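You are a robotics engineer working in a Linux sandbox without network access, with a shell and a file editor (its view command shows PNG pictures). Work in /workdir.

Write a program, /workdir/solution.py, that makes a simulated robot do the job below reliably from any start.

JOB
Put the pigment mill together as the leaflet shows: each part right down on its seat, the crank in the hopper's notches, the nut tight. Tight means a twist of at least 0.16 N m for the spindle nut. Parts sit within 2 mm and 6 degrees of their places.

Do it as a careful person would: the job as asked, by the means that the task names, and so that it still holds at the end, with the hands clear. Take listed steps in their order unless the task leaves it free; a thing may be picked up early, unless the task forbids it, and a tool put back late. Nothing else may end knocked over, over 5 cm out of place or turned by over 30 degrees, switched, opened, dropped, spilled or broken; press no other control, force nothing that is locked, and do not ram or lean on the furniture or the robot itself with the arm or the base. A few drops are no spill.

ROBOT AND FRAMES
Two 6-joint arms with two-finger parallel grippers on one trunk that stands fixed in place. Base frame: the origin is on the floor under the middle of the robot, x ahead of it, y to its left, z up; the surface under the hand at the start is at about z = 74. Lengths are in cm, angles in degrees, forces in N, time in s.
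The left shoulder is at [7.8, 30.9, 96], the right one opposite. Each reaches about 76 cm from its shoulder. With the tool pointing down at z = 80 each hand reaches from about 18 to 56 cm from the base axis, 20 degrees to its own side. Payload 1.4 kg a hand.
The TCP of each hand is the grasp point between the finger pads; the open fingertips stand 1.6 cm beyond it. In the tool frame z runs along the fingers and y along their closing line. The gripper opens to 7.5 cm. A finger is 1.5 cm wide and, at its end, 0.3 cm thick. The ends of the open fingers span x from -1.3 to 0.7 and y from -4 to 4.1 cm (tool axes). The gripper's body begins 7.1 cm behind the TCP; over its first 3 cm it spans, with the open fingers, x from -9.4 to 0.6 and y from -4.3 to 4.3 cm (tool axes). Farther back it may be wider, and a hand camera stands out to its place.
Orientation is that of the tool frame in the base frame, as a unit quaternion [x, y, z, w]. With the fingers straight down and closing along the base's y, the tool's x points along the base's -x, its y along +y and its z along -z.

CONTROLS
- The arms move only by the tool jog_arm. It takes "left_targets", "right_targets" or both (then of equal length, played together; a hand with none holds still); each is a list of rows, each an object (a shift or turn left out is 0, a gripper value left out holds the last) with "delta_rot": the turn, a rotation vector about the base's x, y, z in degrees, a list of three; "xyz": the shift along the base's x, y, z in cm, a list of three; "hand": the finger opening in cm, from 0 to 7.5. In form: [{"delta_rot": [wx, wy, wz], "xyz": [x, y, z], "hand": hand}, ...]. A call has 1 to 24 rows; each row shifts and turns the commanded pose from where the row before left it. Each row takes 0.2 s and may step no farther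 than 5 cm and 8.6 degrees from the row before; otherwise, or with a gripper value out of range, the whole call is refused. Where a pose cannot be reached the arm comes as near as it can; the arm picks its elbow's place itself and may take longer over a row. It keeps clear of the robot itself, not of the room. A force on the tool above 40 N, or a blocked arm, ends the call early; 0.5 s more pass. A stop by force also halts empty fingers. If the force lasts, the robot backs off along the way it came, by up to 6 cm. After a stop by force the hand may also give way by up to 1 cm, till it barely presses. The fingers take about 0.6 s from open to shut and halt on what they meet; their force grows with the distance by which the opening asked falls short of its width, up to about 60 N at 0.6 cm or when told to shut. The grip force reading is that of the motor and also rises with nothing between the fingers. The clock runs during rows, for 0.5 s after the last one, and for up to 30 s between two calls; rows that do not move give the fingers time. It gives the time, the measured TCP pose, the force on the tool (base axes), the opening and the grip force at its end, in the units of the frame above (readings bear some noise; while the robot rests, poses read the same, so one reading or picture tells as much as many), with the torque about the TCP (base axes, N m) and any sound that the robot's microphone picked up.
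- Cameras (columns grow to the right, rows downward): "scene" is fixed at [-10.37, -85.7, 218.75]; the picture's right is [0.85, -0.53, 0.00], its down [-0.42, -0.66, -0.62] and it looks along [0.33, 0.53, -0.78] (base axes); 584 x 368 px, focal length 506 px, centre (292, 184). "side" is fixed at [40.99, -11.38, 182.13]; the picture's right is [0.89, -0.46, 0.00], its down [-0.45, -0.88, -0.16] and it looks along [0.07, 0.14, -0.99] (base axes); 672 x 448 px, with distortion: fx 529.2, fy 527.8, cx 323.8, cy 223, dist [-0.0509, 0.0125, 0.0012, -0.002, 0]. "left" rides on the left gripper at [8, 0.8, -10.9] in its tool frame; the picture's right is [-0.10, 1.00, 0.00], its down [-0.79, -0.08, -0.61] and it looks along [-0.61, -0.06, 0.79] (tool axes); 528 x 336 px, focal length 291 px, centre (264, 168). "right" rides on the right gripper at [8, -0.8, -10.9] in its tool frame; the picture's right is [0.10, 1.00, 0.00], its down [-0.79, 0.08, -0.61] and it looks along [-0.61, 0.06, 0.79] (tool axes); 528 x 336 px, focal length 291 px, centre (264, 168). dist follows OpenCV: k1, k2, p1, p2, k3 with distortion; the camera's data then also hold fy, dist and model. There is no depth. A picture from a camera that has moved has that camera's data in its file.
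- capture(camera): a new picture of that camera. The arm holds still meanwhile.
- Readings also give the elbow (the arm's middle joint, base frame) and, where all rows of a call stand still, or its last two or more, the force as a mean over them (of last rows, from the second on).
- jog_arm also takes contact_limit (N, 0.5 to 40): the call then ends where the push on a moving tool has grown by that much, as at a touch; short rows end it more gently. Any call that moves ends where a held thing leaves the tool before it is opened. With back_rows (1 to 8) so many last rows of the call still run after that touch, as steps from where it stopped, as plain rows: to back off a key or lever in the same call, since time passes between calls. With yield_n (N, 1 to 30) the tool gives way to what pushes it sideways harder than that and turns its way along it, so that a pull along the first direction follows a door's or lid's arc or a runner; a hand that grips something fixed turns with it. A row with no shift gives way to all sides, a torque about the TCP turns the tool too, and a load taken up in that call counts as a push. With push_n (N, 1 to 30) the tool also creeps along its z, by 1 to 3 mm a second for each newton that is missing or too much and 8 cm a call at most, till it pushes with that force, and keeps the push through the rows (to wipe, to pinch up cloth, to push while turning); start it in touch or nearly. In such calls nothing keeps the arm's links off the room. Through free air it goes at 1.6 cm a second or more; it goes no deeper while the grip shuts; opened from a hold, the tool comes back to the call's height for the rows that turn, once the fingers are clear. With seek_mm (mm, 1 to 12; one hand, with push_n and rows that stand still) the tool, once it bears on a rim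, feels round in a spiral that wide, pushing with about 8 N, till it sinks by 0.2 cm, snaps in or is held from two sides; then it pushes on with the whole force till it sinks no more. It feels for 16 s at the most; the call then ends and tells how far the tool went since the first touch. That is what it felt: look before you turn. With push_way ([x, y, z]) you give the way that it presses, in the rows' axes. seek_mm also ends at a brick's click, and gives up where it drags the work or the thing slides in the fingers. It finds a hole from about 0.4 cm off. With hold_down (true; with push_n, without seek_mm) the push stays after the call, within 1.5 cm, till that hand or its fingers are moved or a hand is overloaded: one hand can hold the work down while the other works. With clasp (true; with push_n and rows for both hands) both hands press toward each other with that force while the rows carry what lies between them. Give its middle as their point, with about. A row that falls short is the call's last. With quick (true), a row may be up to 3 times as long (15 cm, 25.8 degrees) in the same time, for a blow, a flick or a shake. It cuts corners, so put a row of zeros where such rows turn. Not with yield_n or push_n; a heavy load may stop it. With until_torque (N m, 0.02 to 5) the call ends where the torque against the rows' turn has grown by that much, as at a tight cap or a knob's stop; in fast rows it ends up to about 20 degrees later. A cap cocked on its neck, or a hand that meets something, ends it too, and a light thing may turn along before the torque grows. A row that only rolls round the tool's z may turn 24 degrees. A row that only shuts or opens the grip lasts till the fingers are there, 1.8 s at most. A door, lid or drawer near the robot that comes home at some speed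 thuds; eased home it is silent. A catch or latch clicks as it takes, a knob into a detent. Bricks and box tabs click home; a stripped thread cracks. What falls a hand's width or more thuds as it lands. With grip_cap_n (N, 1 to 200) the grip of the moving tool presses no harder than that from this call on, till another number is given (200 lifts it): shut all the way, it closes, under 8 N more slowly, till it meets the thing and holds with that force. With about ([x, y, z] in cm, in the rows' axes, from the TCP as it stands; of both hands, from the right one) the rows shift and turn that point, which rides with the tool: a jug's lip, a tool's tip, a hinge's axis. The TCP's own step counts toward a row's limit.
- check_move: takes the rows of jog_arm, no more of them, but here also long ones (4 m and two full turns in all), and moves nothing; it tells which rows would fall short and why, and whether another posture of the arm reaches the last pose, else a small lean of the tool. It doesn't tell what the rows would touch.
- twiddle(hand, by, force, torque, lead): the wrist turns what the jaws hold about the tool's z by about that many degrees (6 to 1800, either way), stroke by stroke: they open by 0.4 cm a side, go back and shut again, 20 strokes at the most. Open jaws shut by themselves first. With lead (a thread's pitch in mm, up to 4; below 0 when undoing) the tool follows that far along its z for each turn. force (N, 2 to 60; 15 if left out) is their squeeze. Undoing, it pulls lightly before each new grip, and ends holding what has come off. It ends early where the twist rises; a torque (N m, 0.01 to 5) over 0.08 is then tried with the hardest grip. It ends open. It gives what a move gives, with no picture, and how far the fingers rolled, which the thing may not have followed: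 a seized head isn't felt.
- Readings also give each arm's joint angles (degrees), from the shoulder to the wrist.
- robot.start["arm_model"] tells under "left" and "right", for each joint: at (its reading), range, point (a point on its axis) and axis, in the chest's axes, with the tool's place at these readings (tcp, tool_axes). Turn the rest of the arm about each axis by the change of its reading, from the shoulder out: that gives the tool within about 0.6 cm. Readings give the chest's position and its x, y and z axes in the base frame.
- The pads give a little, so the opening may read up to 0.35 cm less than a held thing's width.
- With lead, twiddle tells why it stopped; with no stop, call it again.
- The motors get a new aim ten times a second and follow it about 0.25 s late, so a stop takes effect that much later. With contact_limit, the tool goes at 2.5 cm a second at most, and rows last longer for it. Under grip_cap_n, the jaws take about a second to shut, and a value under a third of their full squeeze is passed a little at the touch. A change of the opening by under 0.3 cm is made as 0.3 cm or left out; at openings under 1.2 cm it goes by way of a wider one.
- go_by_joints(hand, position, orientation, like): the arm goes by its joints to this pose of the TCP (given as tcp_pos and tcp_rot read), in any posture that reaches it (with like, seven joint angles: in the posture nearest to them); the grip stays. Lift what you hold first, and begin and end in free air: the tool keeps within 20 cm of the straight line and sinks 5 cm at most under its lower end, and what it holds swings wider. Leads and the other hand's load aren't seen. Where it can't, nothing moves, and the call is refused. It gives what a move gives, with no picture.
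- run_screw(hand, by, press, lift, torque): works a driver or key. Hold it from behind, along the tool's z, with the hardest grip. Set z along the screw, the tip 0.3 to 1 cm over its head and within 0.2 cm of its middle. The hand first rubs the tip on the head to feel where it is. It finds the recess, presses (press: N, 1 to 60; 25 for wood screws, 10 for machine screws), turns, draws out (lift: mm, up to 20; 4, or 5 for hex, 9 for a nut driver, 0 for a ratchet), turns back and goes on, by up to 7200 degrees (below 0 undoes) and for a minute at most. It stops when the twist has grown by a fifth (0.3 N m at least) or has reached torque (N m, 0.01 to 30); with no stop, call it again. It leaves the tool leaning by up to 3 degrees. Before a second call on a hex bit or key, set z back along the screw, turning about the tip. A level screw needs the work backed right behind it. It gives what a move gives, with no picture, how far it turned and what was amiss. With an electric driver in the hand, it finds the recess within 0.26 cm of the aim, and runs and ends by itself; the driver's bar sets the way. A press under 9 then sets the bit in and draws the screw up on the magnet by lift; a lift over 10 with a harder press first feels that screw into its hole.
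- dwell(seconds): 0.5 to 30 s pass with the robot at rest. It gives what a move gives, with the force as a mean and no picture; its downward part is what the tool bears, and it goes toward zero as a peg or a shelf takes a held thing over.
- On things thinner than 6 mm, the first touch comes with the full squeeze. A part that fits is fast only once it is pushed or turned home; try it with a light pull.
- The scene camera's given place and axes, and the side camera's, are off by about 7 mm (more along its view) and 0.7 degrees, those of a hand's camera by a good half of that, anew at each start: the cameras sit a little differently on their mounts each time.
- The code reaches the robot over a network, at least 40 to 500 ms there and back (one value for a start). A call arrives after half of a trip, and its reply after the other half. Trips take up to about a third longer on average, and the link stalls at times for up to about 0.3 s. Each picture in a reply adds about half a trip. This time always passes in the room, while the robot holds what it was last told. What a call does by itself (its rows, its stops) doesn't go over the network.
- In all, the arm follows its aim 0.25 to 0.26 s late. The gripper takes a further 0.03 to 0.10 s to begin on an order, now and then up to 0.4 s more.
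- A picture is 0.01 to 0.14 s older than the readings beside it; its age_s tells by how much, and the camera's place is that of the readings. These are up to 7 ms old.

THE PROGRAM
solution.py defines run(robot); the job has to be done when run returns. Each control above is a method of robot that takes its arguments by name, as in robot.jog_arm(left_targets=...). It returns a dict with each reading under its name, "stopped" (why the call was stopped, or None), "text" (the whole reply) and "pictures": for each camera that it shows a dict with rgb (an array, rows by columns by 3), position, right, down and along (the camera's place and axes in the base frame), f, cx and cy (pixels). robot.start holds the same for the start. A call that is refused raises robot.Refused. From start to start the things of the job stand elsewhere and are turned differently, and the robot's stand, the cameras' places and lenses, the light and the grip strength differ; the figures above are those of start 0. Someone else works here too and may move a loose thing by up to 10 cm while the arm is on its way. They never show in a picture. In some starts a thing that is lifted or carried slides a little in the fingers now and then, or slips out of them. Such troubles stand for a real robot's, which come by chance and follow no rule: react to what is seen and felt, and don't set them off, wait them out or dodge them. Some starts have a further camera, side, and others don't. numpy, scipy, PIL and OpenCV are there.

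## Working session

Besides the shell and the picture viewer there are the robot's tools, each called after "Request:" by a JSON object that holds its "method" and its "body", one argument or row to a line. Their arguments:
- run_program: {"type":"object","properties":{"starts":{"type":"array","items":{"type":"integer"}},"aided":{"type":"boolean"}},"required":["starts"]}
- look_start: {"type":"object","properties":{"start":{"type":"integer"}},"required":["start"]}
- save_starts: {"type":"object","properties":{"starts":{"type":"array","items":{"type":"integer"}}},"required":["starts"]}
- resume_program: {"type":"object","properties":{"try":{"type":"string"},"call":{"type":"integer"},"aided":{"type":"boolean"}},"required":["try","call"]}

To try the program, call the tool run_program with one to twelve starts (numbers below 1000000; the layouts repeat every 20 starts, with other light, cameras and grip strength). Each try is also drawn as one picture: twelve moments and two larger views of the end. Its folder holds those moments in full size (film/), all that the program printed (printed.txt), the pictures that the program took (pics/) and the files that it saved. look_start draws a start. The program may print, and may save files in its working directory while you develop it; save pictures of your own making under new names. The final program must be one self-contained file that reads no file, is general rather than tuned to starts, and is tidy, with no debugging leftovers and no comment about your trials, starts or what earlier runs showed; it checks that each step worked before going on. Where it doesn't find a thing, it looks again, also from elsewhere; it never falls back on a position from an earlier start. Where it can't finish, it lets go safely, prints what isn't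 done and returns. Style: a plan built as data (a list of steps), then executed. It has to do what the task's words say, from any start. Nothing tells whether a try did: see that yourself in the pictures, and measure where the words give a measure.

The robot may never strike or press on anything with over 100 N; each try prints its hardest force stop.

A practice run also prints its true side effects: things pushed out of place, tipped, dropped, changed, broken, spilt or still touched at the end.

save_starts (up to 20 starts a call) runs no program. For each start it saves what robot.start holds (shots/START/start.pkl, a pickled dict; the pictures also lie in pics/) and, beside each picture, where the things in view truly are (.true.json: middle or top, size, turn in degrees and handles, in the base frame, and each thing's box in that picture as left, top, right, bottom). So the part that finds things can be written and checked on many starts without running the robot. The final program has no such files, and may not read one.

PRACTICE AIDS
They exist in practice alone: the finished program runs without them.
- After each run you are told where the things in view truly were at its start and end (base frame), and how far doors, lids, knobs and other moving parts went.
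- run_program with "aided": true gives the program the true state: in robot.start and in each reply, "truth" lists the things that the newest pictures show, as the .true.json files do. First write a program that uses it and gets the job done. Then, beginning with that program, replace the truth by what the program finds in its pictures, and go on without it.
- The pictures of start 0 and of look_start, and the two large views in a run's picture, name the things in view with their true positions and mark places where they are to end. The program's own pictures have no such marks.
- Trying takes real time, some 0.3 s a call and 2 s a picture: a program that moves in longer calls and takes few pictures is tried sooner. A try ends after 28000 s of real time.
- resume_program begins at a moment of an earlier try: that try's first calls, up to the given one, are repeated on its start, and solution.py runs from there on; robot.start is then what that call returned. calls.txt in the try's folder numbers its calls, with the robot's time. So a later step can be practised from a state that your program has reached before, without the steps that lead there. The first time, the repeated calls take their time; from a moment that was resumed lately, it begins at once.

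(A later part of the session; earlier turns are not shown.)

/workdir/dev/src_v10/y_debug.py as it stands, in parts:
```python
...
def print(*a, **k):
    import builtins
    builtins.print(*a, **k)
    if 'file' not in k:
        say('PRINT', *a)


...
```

Request:
{"method": "run_program", "body": {
  "starts": [212,213,214,215,216,217,218,219,3020,4521,77022,500023]
}}

```text
start 212: the program ran to its end; ended at 1114 s after 663 calls; force stops 0; side effects: none; picture: runs/036_start212/film.png
truly, at the start (base frame, cm): bedstone middle [52.0, 15.0, 76.3], turned -70.0 degrees; runner stone middle [52.0, -18.5, 76.8], turned -55.0 degrees; copper hopper middle [52.8, 25.5, 77.0], turned -30.0 degrees; crank middle [59.8, -29.0, 78.1], turned -90.0 degrees; spindle nut middle [51.4, -29.0, 76.0], turned -90.0 degrees
truly, at the end (base frame, cm): bedstone middle [54.5, -2.0, 80.9], turned -93.0 degrees; runner stone middle [54.5, -1.9, 83.4], turned -91.0 degrees; copper hopper middle [54.6, -1.9, 85.8], turned -92.0 degrees; crank middle [54.5, -2.4, 88.9], turned -91.0 degrees; spindle nut middle [54.5, -1.9, 88.5], turned -81.0 degrees; mill base middle [54.5, -1.9, 82.3], turned -91.0 degrees; kit board middle [57.8, -2.0, 75.0], turned -90.0 degrees
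The mill is put together.

start 213: the program ran to its end; ended at 874 s after 654 calls; force stops 0; side effects: none; picture: runs/036_start213/film.png
truly, at the start (base frame, cm): bedstone middle [52.0, 15.0, 76.3], turned -70.0 degrees; runner stone middle [52.0, -18.5, 76.8], turned -55.0 degrees; copper hopper middle [52.8, 25.5, 77.0], turned -30.0 degrees; crank middle [59.8, -29.0, 78.1], turned -90.0 degrees; spindle nut middle [51.4, -29.0, 76.0], turned -90.0 degrees
truly, at the end (base frame, cm): bedstone middle [54.5, -2.0, 80.9], turned -90.0 degrees; runner stone middle [54.6, -1.9, 83.4], turned -89.0 degrees; copper hopper middle [54.6, -2.0, 85.8], turned -89.0 degrees; crank middle [54.6, -2.4, 88.9], turned -89.0 degrees; spindle nut middle [54.5, -1.9, 88.5], turned -79.0 degrees; mill base middle [54.5, -1.9, 82.3], turned -90.0 degrees; kit board middle [57.8, -2.0, 75.0], turned -90.0 degrees
The mill is put together.

start 214: the program ran to its end; ended at 1010 s after 674 calls; force stops 0; side effects: none; picture: runs/036_start214/film.png
truly, at the start (base frame, cm): bedstone middle [52.0, 15.0, 76.3], turned -70.0 degrees; runner stone middle [52.0, -18.5, 76.8], turned -55.0 degrees; copper hopper middle [52.8, 25.5, 77.0], turned -30.0 degrees; crank middle [59.8, -29.0, 78.1], turned -90.0 degrees; spindle nut middle [51.4, -29.0, 76.0], turned -90.0 degrees
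truly, at the end (base frame, cm): bedstone middle [54.4, -1.9, 80.9], turned -93.0 degrees; runner stone middle [54.5, -1.9, 83.4], turned -92.0 degrees; copper hopper middle [54.5, -1.9, 85.8], turned -92.0 degrees; crank middle [54.5, -2.4, 88.9], turned -91.0 degrees; spindle nut middle [54.4, -1.9, 88.5], turned -79.0 degrees; mill base middle [54.4, -1.9, 82.3], turned -91.0 degrees; kit board middle [57.8, -2.0, 75.0], turned -90.0 degrees
The mill is put together.

start 215: the program ran to its end; ended at 883 s after 721 calls; force stops 0; side effects: none; picture: runs/036_start215/film.png
truly, at the start (base frame, cm): bedstone middle [52.0, 15.0, 76.3], turned -70.0 degrees; runner stone middle [52.0, -18.5, 76.8], turned -55.0 degrees; copper hopper middle [52.8, 25.5, 77.0], turned -30.0 degrees; crank middle [59.8, -29.0, 78.1], turned -90.0 degrees; spindle nut middle [51.4, -29.0, 76.0], turned -90.0 degrees
truly, at the end (base frame, cm): bedstone middle [54.5, -1.9, 80.9], turned -90.0 degrees; runner stone middle [54.6, -2.0, 83.4], turned -92.0 degrees; copper hopper middle [54.5, -2.0, 85.8], turned -92.0 degrees; crank middle [54.6, -2.4, 88.9], turned -92.0 degrees; spindle nut middle [54.5, -1.9, 88.5], turned -82.0 degrees; mill base middle [54.5, -1.9, 82.3], turned -91.0 degrees; kit board middle [57.8, -2.0, 75.0], turned -90.0 degrees
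Trouble with the runner stone: the right hand was stopped: stopped in row 3 (right hand): the held thing left the tool; the commanded pose is now the measured one.
The mill is put together.

start 216: the program ran to its end; ended at 894 s after 726 calls; force stops 0; side effects: none; picture: runs/036_start216/film.png
truly, at the start (base frame, cm): bedstone middle [52.0, 15.0, 76.3], turned -70.0 degrees; runner stone middle [52.0, -18.5, 76.8], turned -55.0 degrees; copper hopper middle [52.8, 25.5, 77.0], turned -30.0 degrees; crank middle [59.8, -29.0, 78.1], turned -90.0 degrees; spindle nut middle [51.4, -29.0, 76.0], turned -90.0 degrees
truly, at the end (base frame, cm): bedstone middle [54.6, -1.9, 80.9], turned -91.0 degrees; runner stone middle [54.6, -1.9, 83.4], turned -91.0 degrees; copper hopper middle [54.6, -2.0, 85.8], turned -91.0 degrees; crank middle [54.6, -2.4, 88.9], turned -89.0 degrees; spindle nut middle [54.5, -1.9, 88.5], turned -91.0 degrees; mill base middle [54.5, -1.9, 82.3], turned -91.0 degrees; kit board middle [57.8, -2.0, 75.0], turned -90.0 degrees
Trouble with the spindle nut: the right hand was stopped: stopped in row 6 (right hand): the held thing left the tool; the commanded pose is now the measured one.
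The mill is put together.

start 217: the program ran to its end; ended at 1065 s after 745 calls; force stops 0; side effects: none; picture: runs/036_start217/film.png
truly, at the start (base frame, cm): bedstone middle [52.0, 15.0, 76.3], turned -70.0 degrees; runner stone middle [52.0, -18.5, 76.8], turned -55.0 degrees; copper hopper middle [52.8, 25.5, 77.0], turned -30.0 degrees; crank middle [59.8, -29.0, 78.1], turned -90.0 degrees; spindle nut middle [51.4, -29.0, 76.0], turned -90.0 degrees
truly, at the end (base frame, cm): bedstone middle [54.5, -2.0, 80.9], turned -92.0 degrees; runner stone middle [54.5, -2.0, 83.4], turned -91.0 degrees; copper hopper middle [54.5, -1.9, 85.8], turned -91.0 degrees; crank middle [54.5, -2.5, 88.9], turned -90.0 degrees; spindle nut middle [54.5, -1.9, 88.5], turned -81.0 degrees; mill base middle [54.5, -1.9, 82.3], turned -91.0 degrees; kit board middle [57.8, -2.0, 75.0], turned -90.0 degrees
Trouble with the bedstone: the left hand was stopped: stopped in row 3 (left hand): the held thing left the tool; the commanded pose is now the measured one.
The mill is put together.

start 218: the program ran to its end; ended at 938 s after 660 calls; force stops 0; side effects: none; picture: runs/036_start218/film.png
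truly, at the start (base frame, cm): bedstone middle [52.0, 15.0, 76.3], turned -70.0 degrees; runner stone middle [52.0, -18.5, 76.8], turned -55.0 degrees; copper hopper middle [52.8, 25.5, 77.0], turned -30.0 degrees; crank middle [59.8, -29.0, 78.1], turned -90.0 degrees; spindle nut middle [51.4, -29.0, 76.0], turned -90.0 degrees
truly, at the end (base frame, cm): bedstone middle [54.5, -2.0, 80.9], turned -90.0 degrees; runner stone middle [54.5, -2.0, 83.4], turned -90.0 degrees; copper hopper middle [54.4, -2.0, 85.8], turned -90.0 degrees; crank middle [54.4, -2.4, 88.9], turned -89.0 degrees; spindle nut middle [54.4, -2.0, 88.6], turned -75.0 degrees; mill base middle [54.4, -2.0, 82.3], turned -90.0 degrees; kit board middle [57.8, -2.0, 75.0], turned -90.0 degrees
The mill is put together.

start 219: the program ran to its end; ended at 883 s after 674 calls; force stops 0; side effects: none; picture: runs/036_start219/film.png
truly, at the start (base frame, cm): bedstone middle [52.0, 15.0, 76.3], turned -70.0 degrees; runner stone middle [52.0, -18.5, 76.8], turned -55.0 degrees; copper hopper middle [52.8, 25.5, 77.0], turned -30.0 degrees; crank middle [59.8, -29.0, 78.1], turned -90.0 degrees; spindle nut middle [51.4, -29.0, 76.0], turned -90.0 degrees
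truly, at the end (base frame, cm): bedstone middle [54.5, -2.0, 80.9], turned -91.0 degrees; runner stone middle [54.5, -1.9, 83.4], turned -91.0 degrees; copper hopper middle [54.4, -1.9, 85.8], turned -90.0 degrees; crank middle [54.4, -2.5, 88.9], turned -90.0 degrees; spindle nut middle [54.4, -1.9, 88.5], turned -80.0 degrees; mill base middle [54.4, -1.9, 82.3], turned -91.0 degrees; kit board middle [57.8, -2.0, 75.0], turned -90.0 degrees
The mill is put together.

start 3020: the program ran to its end; ended at 957 s after 646 calls; force stops 0; side effects: none; picture: runs/036_start3020/film.png
truly, at the start (base frame, cm): bedstone middle [52.0, 15.0, 76.3], turned -70.0 degrees; runner stone middle [52.0, -18.5, 76.8], turned -55.0 degrees; copper hopper middle [52.8, 25.5, 77.0], turned -30.0 degrees; crank middle [59.8, -29.0, 78.1], turned -90.0 degrees; spindle nut middle [51.4, -29.0, 76.0], turned -90.0 degrees
truly, at the end (base frame, cm): bedstone middle [54.5, -1.9, 80.9], turned -90.0 degrees; runner stone middle [54.6, -1.9, 83.4], turned -90.0 degrees; copper hopper middle [54.6, -2.0, 85.8], turned -90.0 degrees; crank middle [54.5, -2.4, 88.9], turned -89.0 degrees; spindle nut middle [54.5, -1.9, 88.5], turned -80.0 degrees; mill base middle [54.5, -1.9, 82.3], turned -91.0 degrees; kit board middle [57.8, -2.0, 75.0], turned -90.0 degrees
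The mill is put together.

start 4521: the program ran to its end; ended at 930 s after 654 calls; force stops 0; side effects: none; picture: runs/036_start4521/film.png
truly, at the start (base frame, cm): bedstone middle [52.0, 15.0, 76.3], turned -70.0 degrees; runner stone middle [52.0, -18.5, 76.8], turned -55.0 degrees; copper hopper middle [52.8, 25.5, 77.0], turned -30.0 degrees; crank middle [59.8, -29.0, 78.1], turned -90.0 degrees; spindle nut middle [51.4, -29.0, 76.0], turned -90.0 degrees
truly, at the end (base frame, cm): bedstone middle [54.5, -1.9, 80.9], turned -92.0 degrees; runner stone middle [54.6, -1.9, 83.4], turned -91.0 degrees; copper hopper middle [54.6, -1.9, 85.8], turned -90.0 degrees; crank middle [54.6, -2.4, 88.9], turned -89.0 degrees; spindle nut middle [54.5, -1.9, 88.5], turned -76.0 degrees; mill base middle [54.5, -1.9, 82.3], turned -91.0 degrees; kit board middle [57.8, -2.0, 75.0], turned -90.0 degrees
The mill is put together.

start 77022: the program ran to its end; ended at 1008 s after 776 calls; force stops 0; side effects: none; picture: runs/036_start77022/film.png
truly, at the start (base frame, cm): bedstone middle [52.0, 15.0, 76.3], turned -70.0 degrees; runner stone middle [52.0, -18.5, 76.8], turned -55.0 degrees; copper hopper middle [52.8, 25.5, 77.0], turned -30.0 degrees; crank middle [59.8, -29.0, 78.1], turned -90.0 degrees; spindle nut middle [51.4, -29.0, 76.0], turned -90.0 degrees
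truly, at the end (base frame, cm): bedstone middle [54.1, -2.0, 80.9], turned -93.0 degrees; runner stone middle [54.1, -1.9, 83.4], turned -93.0 degrees; copper hopper middle [54.1, -1.9, 85.8], turned -92.0 degrees; crank middle [54.0, -2.5, 88.9], turned -92.0 degrees; spindle nut middle [54.1, -2.0, 88.5], turned -84.0 degrees; mill base middle [54.1, -2.0, 82.3], turned -94.0 degrees; kit board middle [57.8, -2.0, 75.0], turned -90.0 degrees
Trouble with the crank: the crank is not on its seat.
The mill is put together.

start 500023: the program ran to its end; ended at 976 s after 739 calls; force stops 0; side effects: none; picture: runs/036_start500023/film.png
truly, at the start (base frame, cm): bedstone middle [52.0, 15.0, 76.3], turned -70.0 degrees; runner stone middle [52.0, -18.5, 76.8], turned -55.0 degrees; copper hopper middle [52.8, 25.5, 77.0], turned -30.0 degrees; crank middle [59.8, -29.0, 78.1], turned -90.0 degrees; spindle nut middle [51.4, -29.0, 76.0], turned -90.0 degrees
truly, at the end (base frame, cm): bedstone middle [54.5, -2.0, 80.9], turned -91.0 degrees; runner stone middle [54.6, -1.9, 83.4], turned -91.0 degrees; copper hopper middle [54.5, -1.9, 85.8], turned -92.0 degrees; crank middle [54.5, -2.4, 88.9], turned -91.0 degrees; spindle nut middle [54.5, -1.9, 88.6], turned -76.0 degrees; mill base middle [54.5, -1.9, 82.3], turned -91.0 degrees; kit board middle [57.8, -2.0, 75.0], turned -90.0 degrees
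Trouble with the bedstone: the left hand was stopped: stopped in row 8 (left hand): the held thing left the tool; the commanded pose is now the measured one.
Trouble with the bedstone: the left hand was stopped: stopped in row 4 (left hand): the held thing left the tool; the commanded pose is now the measured one.
The mill is put together.
```

```bash
cd /workdir; cmp solution.py runs/036_start216/solution.py && echo "solution.py is the tested file"; ls runs/036_start216/pics | tail -8; ls runs/036_start216/film; tail -45 runs/036_start216/calls.txt | tr '\n' ';'
```

```text
solution.py is the tested file
740_right.json
740_right.png
749_right.json
749_right.png
778_left.json
778_left.png
779_right.json
779_right.png
00_0s.png
01_39s.png
02_74s.png
03_109s.png
04_152s.png
05_210s.png
06_322s.png
07_443s.png
08_577s.png
09_679s.png
10_798s.png
11_894s.png
682 848.1 s jog_arm;683 848.9 s jog_arm;684 849.0 s capture;685 851.0 s jog_arm;686 851.7 s jog_arm;687 854.3 s jog_arm;688 856.3 s jog_arm;689 857.5 s jog_arm;690 858.9 s jog_arm;691 859.7 s jog_arm;692 860.5 s jog_arm;693 860.6 s capture;694 862.4 s jog_arm;695 863.2 s jog_arm;696 865.0 s jog_arm;697 865.8 s jog_arm;698 866.6 s jog_arm;699 867.4 s jog_arm;700 868.2 s jog_arm;701 869.0 s jog_arm;702 869.8 s jog_arm;703 870.6 s jog_arm;704 871.4 s jog_arm;705 872.2 s jog_arm;706 873.0 s jog_arm;707 873.8 s jog_arm;708 874.6 s jog_arm;709 875.4 s jog_arm;710 876.2 s jog_arm;711 877.3 s jog_arm;712 878.1 s jog_arm;713 878.9 s jog_arm;714 879.9 s jog_arm;715 880.6 s jog_arm;716 881.5 s jog_arm;717 882.2 s jog_arm;718 883.4 s jog_arm;719 884.4 s jog_arm;720 886.0 s jog_arm;721 886.8 s jog_arm;722 886.9 s capture;723 887.6 s capture;724 889.4 s jog_arm;725 890.6 s jog_arm;726 894.0 s jog_arm;
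```

View /workdir/runs/036_start216/film.png

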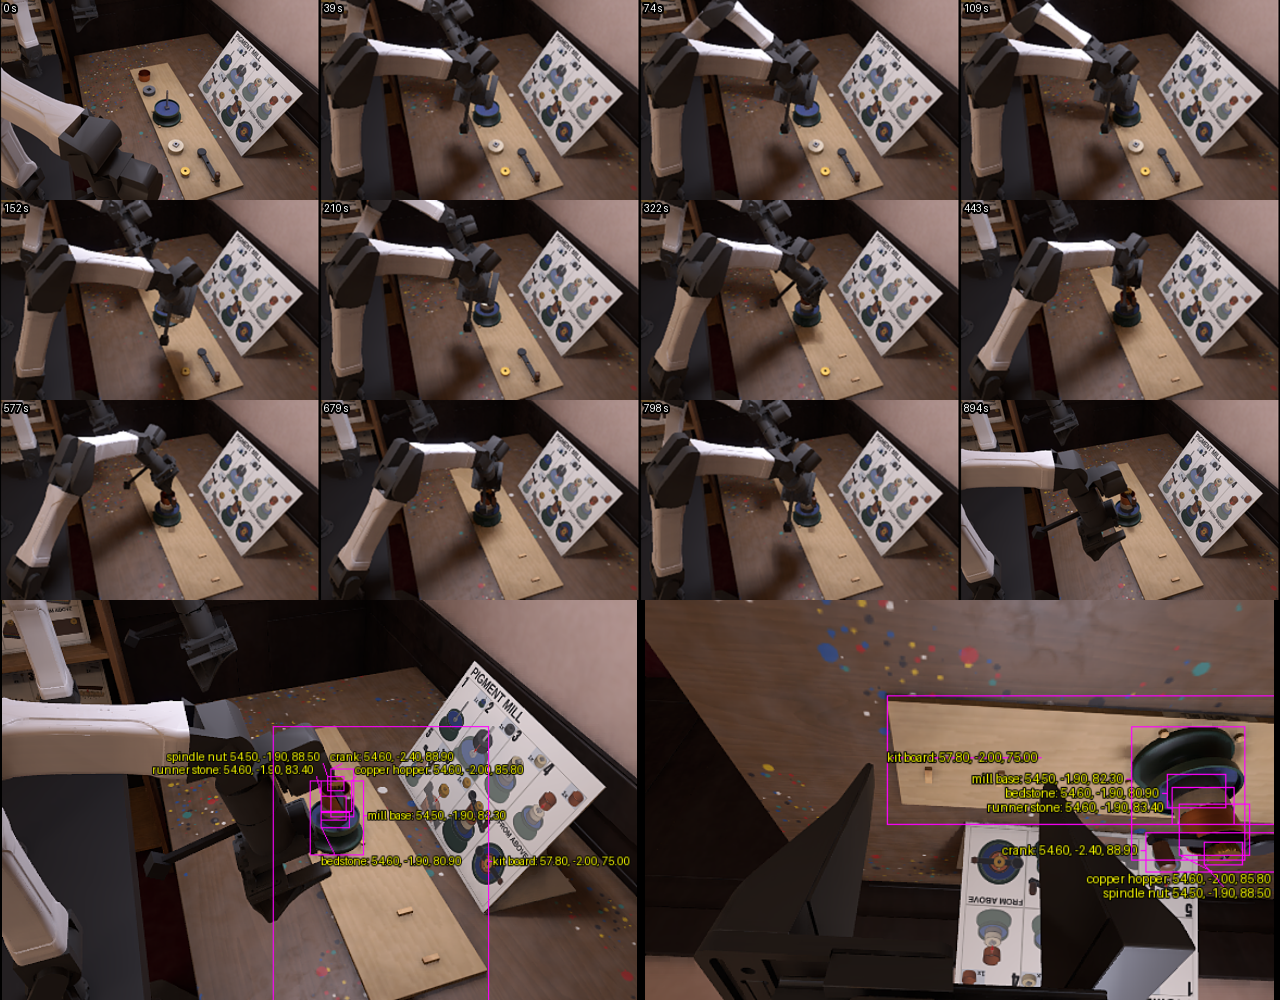

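```bash
cd /workdir; tail -40 runs/036_start77022/calls.txt | tr '\n' ';'; cat > dev/probe.py <<'E'
import numpy as np
from scipy.spatial.transform import Rotation
def run(robot):
    def show(tag, r):
        t = {x['name'][:4]: x for x in r.get('truth') or []}
        print(tag, r.get('right_wrist_torque'), r.get('right_wrist_force'), r.get('right_grip_width'),
              {k: (t[k]['centre'][:3], t[k]['yaw'], t[k]['tilt']) for k in ('spin', 'mill') if k in t})
    r = robot.start
    show('start', r)
    if r['right_grip_width'] > 3.5:
        return
    def step(a):
        R = Rotation.from_quat(r['right_tcp_rot']).as_matrix()
        return robot.jog_arm(right_targets=[{"delta_rot": [0, 0, a]}], about=(R @ [0.45, 0, 1.5]).tolist())
    for k in range(6):
        r = step(-1.0); show('on', r)
    r = step(1.5); show('back', r)
    r = robot.jog_arm(right_targets=[{"hand": 5.2}, {}]); show('open', r)
    for k in range(5):
        r = step(-1.0); show('idle', r)
E
cp dev/probe.py solution.py
```

```text
737 964.2 s jog_arm;738 966.1 s jog_arm;739 967.4 s jog_arm;740 969.0 s jog_arm;741 969.9 s jog_arm;742 970.1 s capture;743 972.2 s jog_arm;744 973.0 s jog_arm;745 973.9 s jog_arm;746 976.2 s jog_arm;747 977.1 s jog_arm;748 978.1 s jog_arm;749 979.1 s jog_arm;750 980.0 s jog_arm;751 980.9 s jog_arm;752 981.8 s jog_arm;753 982.7 s jog_arm;754 983.6 s jog_arm;755 984.5 s jog_arm;756 985.3 s jog_arm;757 986.2 s jog_arm;758 987.1 s jog_arm;759 988.0 s jog_arm;760 988.9 s jog_arm;761 989.8 s jog_arm;762 990.7 s jog_arm;763 991.8 s jog_arm;764 992.7 s jog_arm;765 993.6 s jog_arm;766 994.5 s jog_arm;767 995.4 s jog_arm;768 997.0 s jog_arm;769 998.1 s jog_arm;770 999.8 s jog_arm;771 1000.7 s jog_arm;772 1000.9 s capture;773 1001.7 s capture;774 1003.4 s jog_arm;775 1004.6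 s jog_arm;776 1007.7 s jog_arm;
```

Request:
{"method": "resume_program", "body": {
  "try": "036_start216",
  "call": 716,
  "aided": true
}}

```text
start 216: the program ran to its end; ended at 893 s after 13 calls; force stops 0; side effects: none; picture: runs/037_start216/film.png
truly, at the start (base frame, cm): bedstone middle [52.0, 15.0, 76.3], turned -70.0 degrees; runner stone middle [52.0, -18.5, 76.8], turned -55.0 degrees; copper hopper middle [52.8, 25.5, 77.0], turned -30.0 degrees; crank middle [59.8, -29.0, 78.1], turned -90.0 degrees; spindle nut middle [51.4, -29.0, 76.0], turned -90.0 degrees
truly, at the end (base frame, cm): bedstone middle [54.6, -1.9, 80.9], turned -91.0 degrees; runner stone middle [54.6, -1.9, 83.4], turned -91.0 degrees; copper hopper middle [54.6, -1.9, 85.8], turned -91.0 degrees; crank middle [54.6, -2.4, 88.9], turned -89.0 degrees; spindle nut middle [54.5, -1.9, 88.5], turned -91.0 degrees; mill base middle [54.5, -1.9, 82.3], turned -91.0 degrees; kit board middle [57.8, -2.0, 75.0], turned -90.0 degrees; leaflet middle [83.9, -7.9, 87.3], turned -93.0 degrees
start [0.2, 0.06, 0.44] [-5.3, -5.4, 0.0] 3.06 {'spin': ([54.5, -1.9, 88.5], -91.0, 0), 'mill': ([54.5, -1.9, 82.3], -91.0, 0)}
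on [0.24, 0.09, 0.44] [-3.2, -3.5, 0.5] 3.07 {'spin': ([54.5, -1.9, 88.5], -91.0, 0), 'mill': ([54.5, -1.9, 82.3], -91.0, 0)}
on [0.21, 0.09, 0.51] [-4.5, -5.6, 0.0] 3.07 {'spin': ([54.5, -1.9, 88.5], -91.0, 0), 'mill': ([54.5, -1.9, 82.3], -91.0, 0)}
on [0.19, 0.13, 0.55] [-6.3, -6.0, 0.2] 3.08 {'spin': ([54.5, -1.9, 88.5], -91.0, 0), 'mill': ([54.5, -1.9, 82.3], -91.0, 0)}
on [0.16, 0.04, 0.34] [-5.4, -6.1, 0.0] 3.08 {'spin': ([54.5, -1.9, 88.5], -91.0, 0), 'mill': ([54.5, -1.9, 82.3], -91.0, 0)}
on [0.16, 0.02, 0.33] [-4.6, -6.7, -0.5] 3.08 {'spin': ([54.5, -1.9, 88.5], -91.0, 0), 'mill': ([54.5, -1.9, 82.3], -91.0, 0)}
on [0.11, 0.05, 0.38] [-3.9, -5.5, 0.6] 3.08 {'spin': ([54.5, -1.9, 88.5], -91.0, 0), 'mill': ([54.5, -1.9, 82.3], -91.0, 0)}
back [0.1, -0.01, 0.08] [-2.8, -2.4, 0.6] 3.08 {'spin': ([54.5, -1.9, 88.5], -91.0, 0), 'mill': ([54.5, -1.9, 82.3], -91.0, 0)}
open [-0.02, -0.01, -0.03] [0.0, -1.0, 0.4] 5.17 {'spin': ([54.5, -1.9, 88.5], -91.0, 0), 'mill': ([54.5, -1.9, 82.3], -91.0, 0)}
idle [0.07, 0.01, 0.05] [-3.9, -4.0, 0.2] 5.17 {'spin': ([54.5, -1.9, 88.5], -91.0, 0), 'mill': ([54.5, -1.9, 82.3], -91.0, 0)}
idle [0.06, -0.03, 0.05] [-5.7, -6.1, -0.4] 5.17 {'spin': ([54.5, -1.9, 88.5], -91.0, 0), 'mill': ([54.5, -1.9, 82.3], -91.0, 0)}
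idle [0.04, 0.0, 0.03] [-5.3, -4.6, -1.0] 5.17 {'spin': ([54.5, -1.9, 88.5], -91.0, 0), 'mill': ([54.5, -1.9, 82.3], -91.0, 0)}
idle [0.06, 0.04, 0.07] [-6.1, -5.2, -0.5] 5.17 {'spin': ([54.5, -1.9, 88.5], -91.0, 0), 'mill': ([54.5, -1.9, 82.3], -91.0, 0)}
idle [0.04, -0.01, 0.04] [-6.0, -4.3, -1.3] 5.17 {'spin': ([54.5, -1.9, 88.5], -91.0, 0), 'mill': ([54.5, -1.9, 82.3], -91.0, 0)}
```

```bash
cd /workdir; cp dev/clean_v10.py solution.py; cmp solution.py runs/036_start216/solution.py && echo restored
```

```text
restored
```

```bash
cd /workdir; sed -e 's/range(6)/range(20)/' -e "s/step(-1.0); show('on'/step(-1.5); show('on'/" dev/probe.py > solution.py; grep -n "range(20)" -A1 solution.py
```

```text
15:    for k in range(20):
16-        r = step(-1.5); show('on', r)
```

Request:
{"method": "resume_program", "body": {
  "try": "036_start77022",
  "call": 747,
  "aided": true
}}

```text
start 77022: the program ran to its end; ended at 1002 s after 27 calls; force stops 0; side effects: none; picture: runs/038_start77022/film.png
truly, at the start (base frame, cm): bedstone middle [52.0, 15.0, 76.3], turned -70.0 degrees; runner stone middle [52.0, -18.5, 76.8], turned -55.0 degrees; copper hopper middle [52.8, 25.5, 77.0], turned -30.0 degrees; crank middle [59.8, -29.0, 78.1], turned -90.0 degrees; spindle nut middle [51.4, -29.0, 76.0], turned -90.0 degrees
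truly, at the end (base frame, cm): bedstone middle [54.3, -2.0, 80.9], turned -92.0 degrees; runner stone middle [54.3, -1.9, 83.4], turned -92.0 degrees; copper hopper middle [54.3, -1.9, 85.8], turned -90.0 degrees; crank middle [54.2, -2.5, 88.9], turned -90.0 degrees; spindle nut middle [54.3, -2.0, 88.5], turned -83.0 degrees; mill base middle [54.3, -2.0, 82.3], turned -93.0 degrees; kit board middle [57.8, -2.0, 75.0], turned -90.0 degrees; leaflet middle [80.6, -7.9, 87.3], turned -91.0 degrees
0] 3.06 {'spin': ([54.5, -1.9, 88.6], -69.0, 0), 'mill': ([54.5, -1.9, 82.3], -90.0, 0)}
on [0.09, 0.11, 0.31] [5.1, -0.1, 0.5] 3.06 {'spin': ([54.5, -1.9, 88.6], -70.0, 0), 'mill': ([54.5, -1.9, 82.3], -90.0, 0)}
on [0.1, 0.06, 0.31] [1.3, -1.8, -1.9] 3.06 {'spin': ([54.5, -1.9, 88.6], -71.0, 0), 'mill': ([54.5, -1.9, 82.3], -90.0, 0)}
on [0.1, 0.21, 0.32] [6.4, 1.0, -1.2] 3.06 {'spin': ([54.5, -1.9, 88.6], -73.0, 0), 'mill': ([54.5, -1.9, 82.3], -90.0, 0)}
on [0.12, 0.1, 0.35] [2.5, -1.2, -3.4] 3.06 {'spin': ([54.5, -1.9, 88.6], -74.0, 0), 'mill': ([54.5, -1.9, 82.3], -90.0, 0)}
on [0.15, 0.12, 0.36] [0.2, -1.8, -5.0] 3.06 {'spin': ([54.4, -1.9, 88.6], -75.0, 0), 'mill': ([54.4, -1.9, 82.3], -90.0, 0)}
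on [0.16, 0.14, 0.34] [2.6, -1.0, -4.1] 3.06 {'spin': ([54.4, -1.9, 88.6], -76.0, 0), 'mill': ([54.4, -1.9, 82.3], -91.0, 0)}
on [0.18, 0.04, 0.37] [1.6, -2.0, -5.4] 3.06 {'spin': ([54.4, -1.9, 88.6], -78.0, 0), 'mill': ([54.4, -1.9, 82.3], -91.0, 0)}
on [0.17, 0.16, 0.33] [2.1, -1.7, -2.2] 3.06 {'spin': ([54.4, -2.0, 88.6], -79.0, 0), 'mill': ([54.4, -2.0, 82.3], -92.0, 0)}
on [0.13, 0.12, 0.36] [-2.2, -3.2, -4.0] 3.06 {'spin': ([54.4, -2.0, 88.5], -80.0, 0), 'mill': ([54.4, -2.0, 82.3], -92.0, 0)}
on [0.13, 0.07, 0.31] [1.9, -0.6, -1.2] 3.06 {'spin': ([54.4, -2.0, 88.5], -82.0, 0), 'mill': ([54.4, -2.0, 82.3], -92.0, 0)}
on [0.17, 0.05, 0.41] [-3.7, -4.7, -5.5] 3.06 {'spin': ([54.3, -2.0, 88.6], -82.0, 0), 'mill': ([54.3, -2.0, 82.3], -92.0, 0)}
on [0.25, 0.04, 0.48] [-4.1, -5.6, -3.5] 3.06 {'spin': ([54.3, -2.0, 88.5], -83.0, 0), 'mill': ([54.3, -2.0, 82.3], -93.0, 0)}
back [0.05, 0.02, 0.17] [-1.0, 0.0, -1.4] 3.06 {'spin': ([54.3, -2.0, 88.5], -83.0, 0), 'mill': ([54.3, -2.0, 82.3], -93.0, 0)}
open [-0.06, 0.05, 0.04] [1.0, 1.2, 0.2] 5.15 {'spin': ([54.3, -2.0, 88.5], -83.0, 0), 'mill': ([54.3, -2.0, 82.3], -93.0, 0)}
idle [0.0, -0.05, 0.05] [-5.2, -2.6, -0.4] 5.15 {'spin': ([54.3, -2.0, 88.5], -83.0, 0), 'mill': ([54.3, -2.0, 82.3], -93.0, 0)}
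idle [0.02, -0.01, 0.09] [-3.0, -2.5, 0.1] 5.15 {'spin': ([54.3, -2.0, 88.5], -83.0, 0), 'mill': ([54.3, -2.0, 82.3], -93.0, 0)}
idle [0.03, -0.08, 0.09] [-4.9, -3.6, -0.1] 5.15 {'spin': ([54.3, -2.0, 88.5], -83.0, 0), 'mill': ([54.3, -2.0, 82.3], -93.0, 0)}
idle [0.03, -0.03, 0.06] [-4.4, -3.9, -0.8] 5.15 {'spin': ([54.3, -2.0, 88.5], -83.0, 0), 'mill': ([54.3, -2.0, 82.3], -93.0, 0)}
idle [0.01, 0.01, 0.05] [-2.3, -1.8, 0.0] 5.15 {'spin': ([54.3, -2.0, 88.5], -83.0, 0), 'mill': ([54.3, -2.0, 82.3], -93.0, 0)}
```

```bash
cd /workdir; cp dev/clean_v10.py solution.py; cmp solution.py runs/036_start216/solution.py && echo restored
```

```text
restored
```

```bash
cd /workdir; for d in runs/034_start* runs/036_start*; do cmp -s solution.py $d/solution.py || echo "differs: $d"; done; ls -d runs/034_start* runs/036_start* | wc -l; grep -c "Trouble" runs/03[46]_start*/printed.txt | grep -v ":0"; python3 -m py_compile solution.py && tail -26 solution.py
```

```text
24
runs/034_start200/printed.txt:3
runs/034_start209/printed.txt:1
runs/034_start210/printed.txt:1
runs/036_start215/printed.txt:1
runs/036_start216/printed.txt:1
runs/036_start217/printed.txt:1
runs/036_start500023/printed.txt:2
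runs/036_start77022/printed.txt:1
# ---------------------------------------------------------------- the plan

PLAN = [
    ("find the parts", Job.survey),
    ("seat the bedstone on the square boss", Job.stack, BEDSTONE),
    ("lay the runner stone on the bedstone", Job.stack, RUNNER),
    ("seat the hopper on the runner's square", Job.stack, HOPPER),
    ("lay the crank in the hopper's notches", Job.stack, CRANK),
    ("screw the nut onto the spindle", Job.screw_nut, 0.17),
    ("turn the crank as the leaflet shows it", Job.straighten_crank),
    ("tighten the nut", Job.screw_nut, 0),
    ("check that all parts sit right", Job.inspect),
]


def run(robot):
    job, to_do = Job(robot), list(PLAN)
    try:
        while to_do:
            _, action, *arguments = to_do[0]
            action(job, *arguments)
            to_do.pop(0)
        print("The mill is put together.")
    except (Trouble, robot.Refused) as trouble:
        print(f"Stopped: {trouble}. Not done: {'; '.join(step[0] for step in to_do)}.")
    job.withdraw()
```

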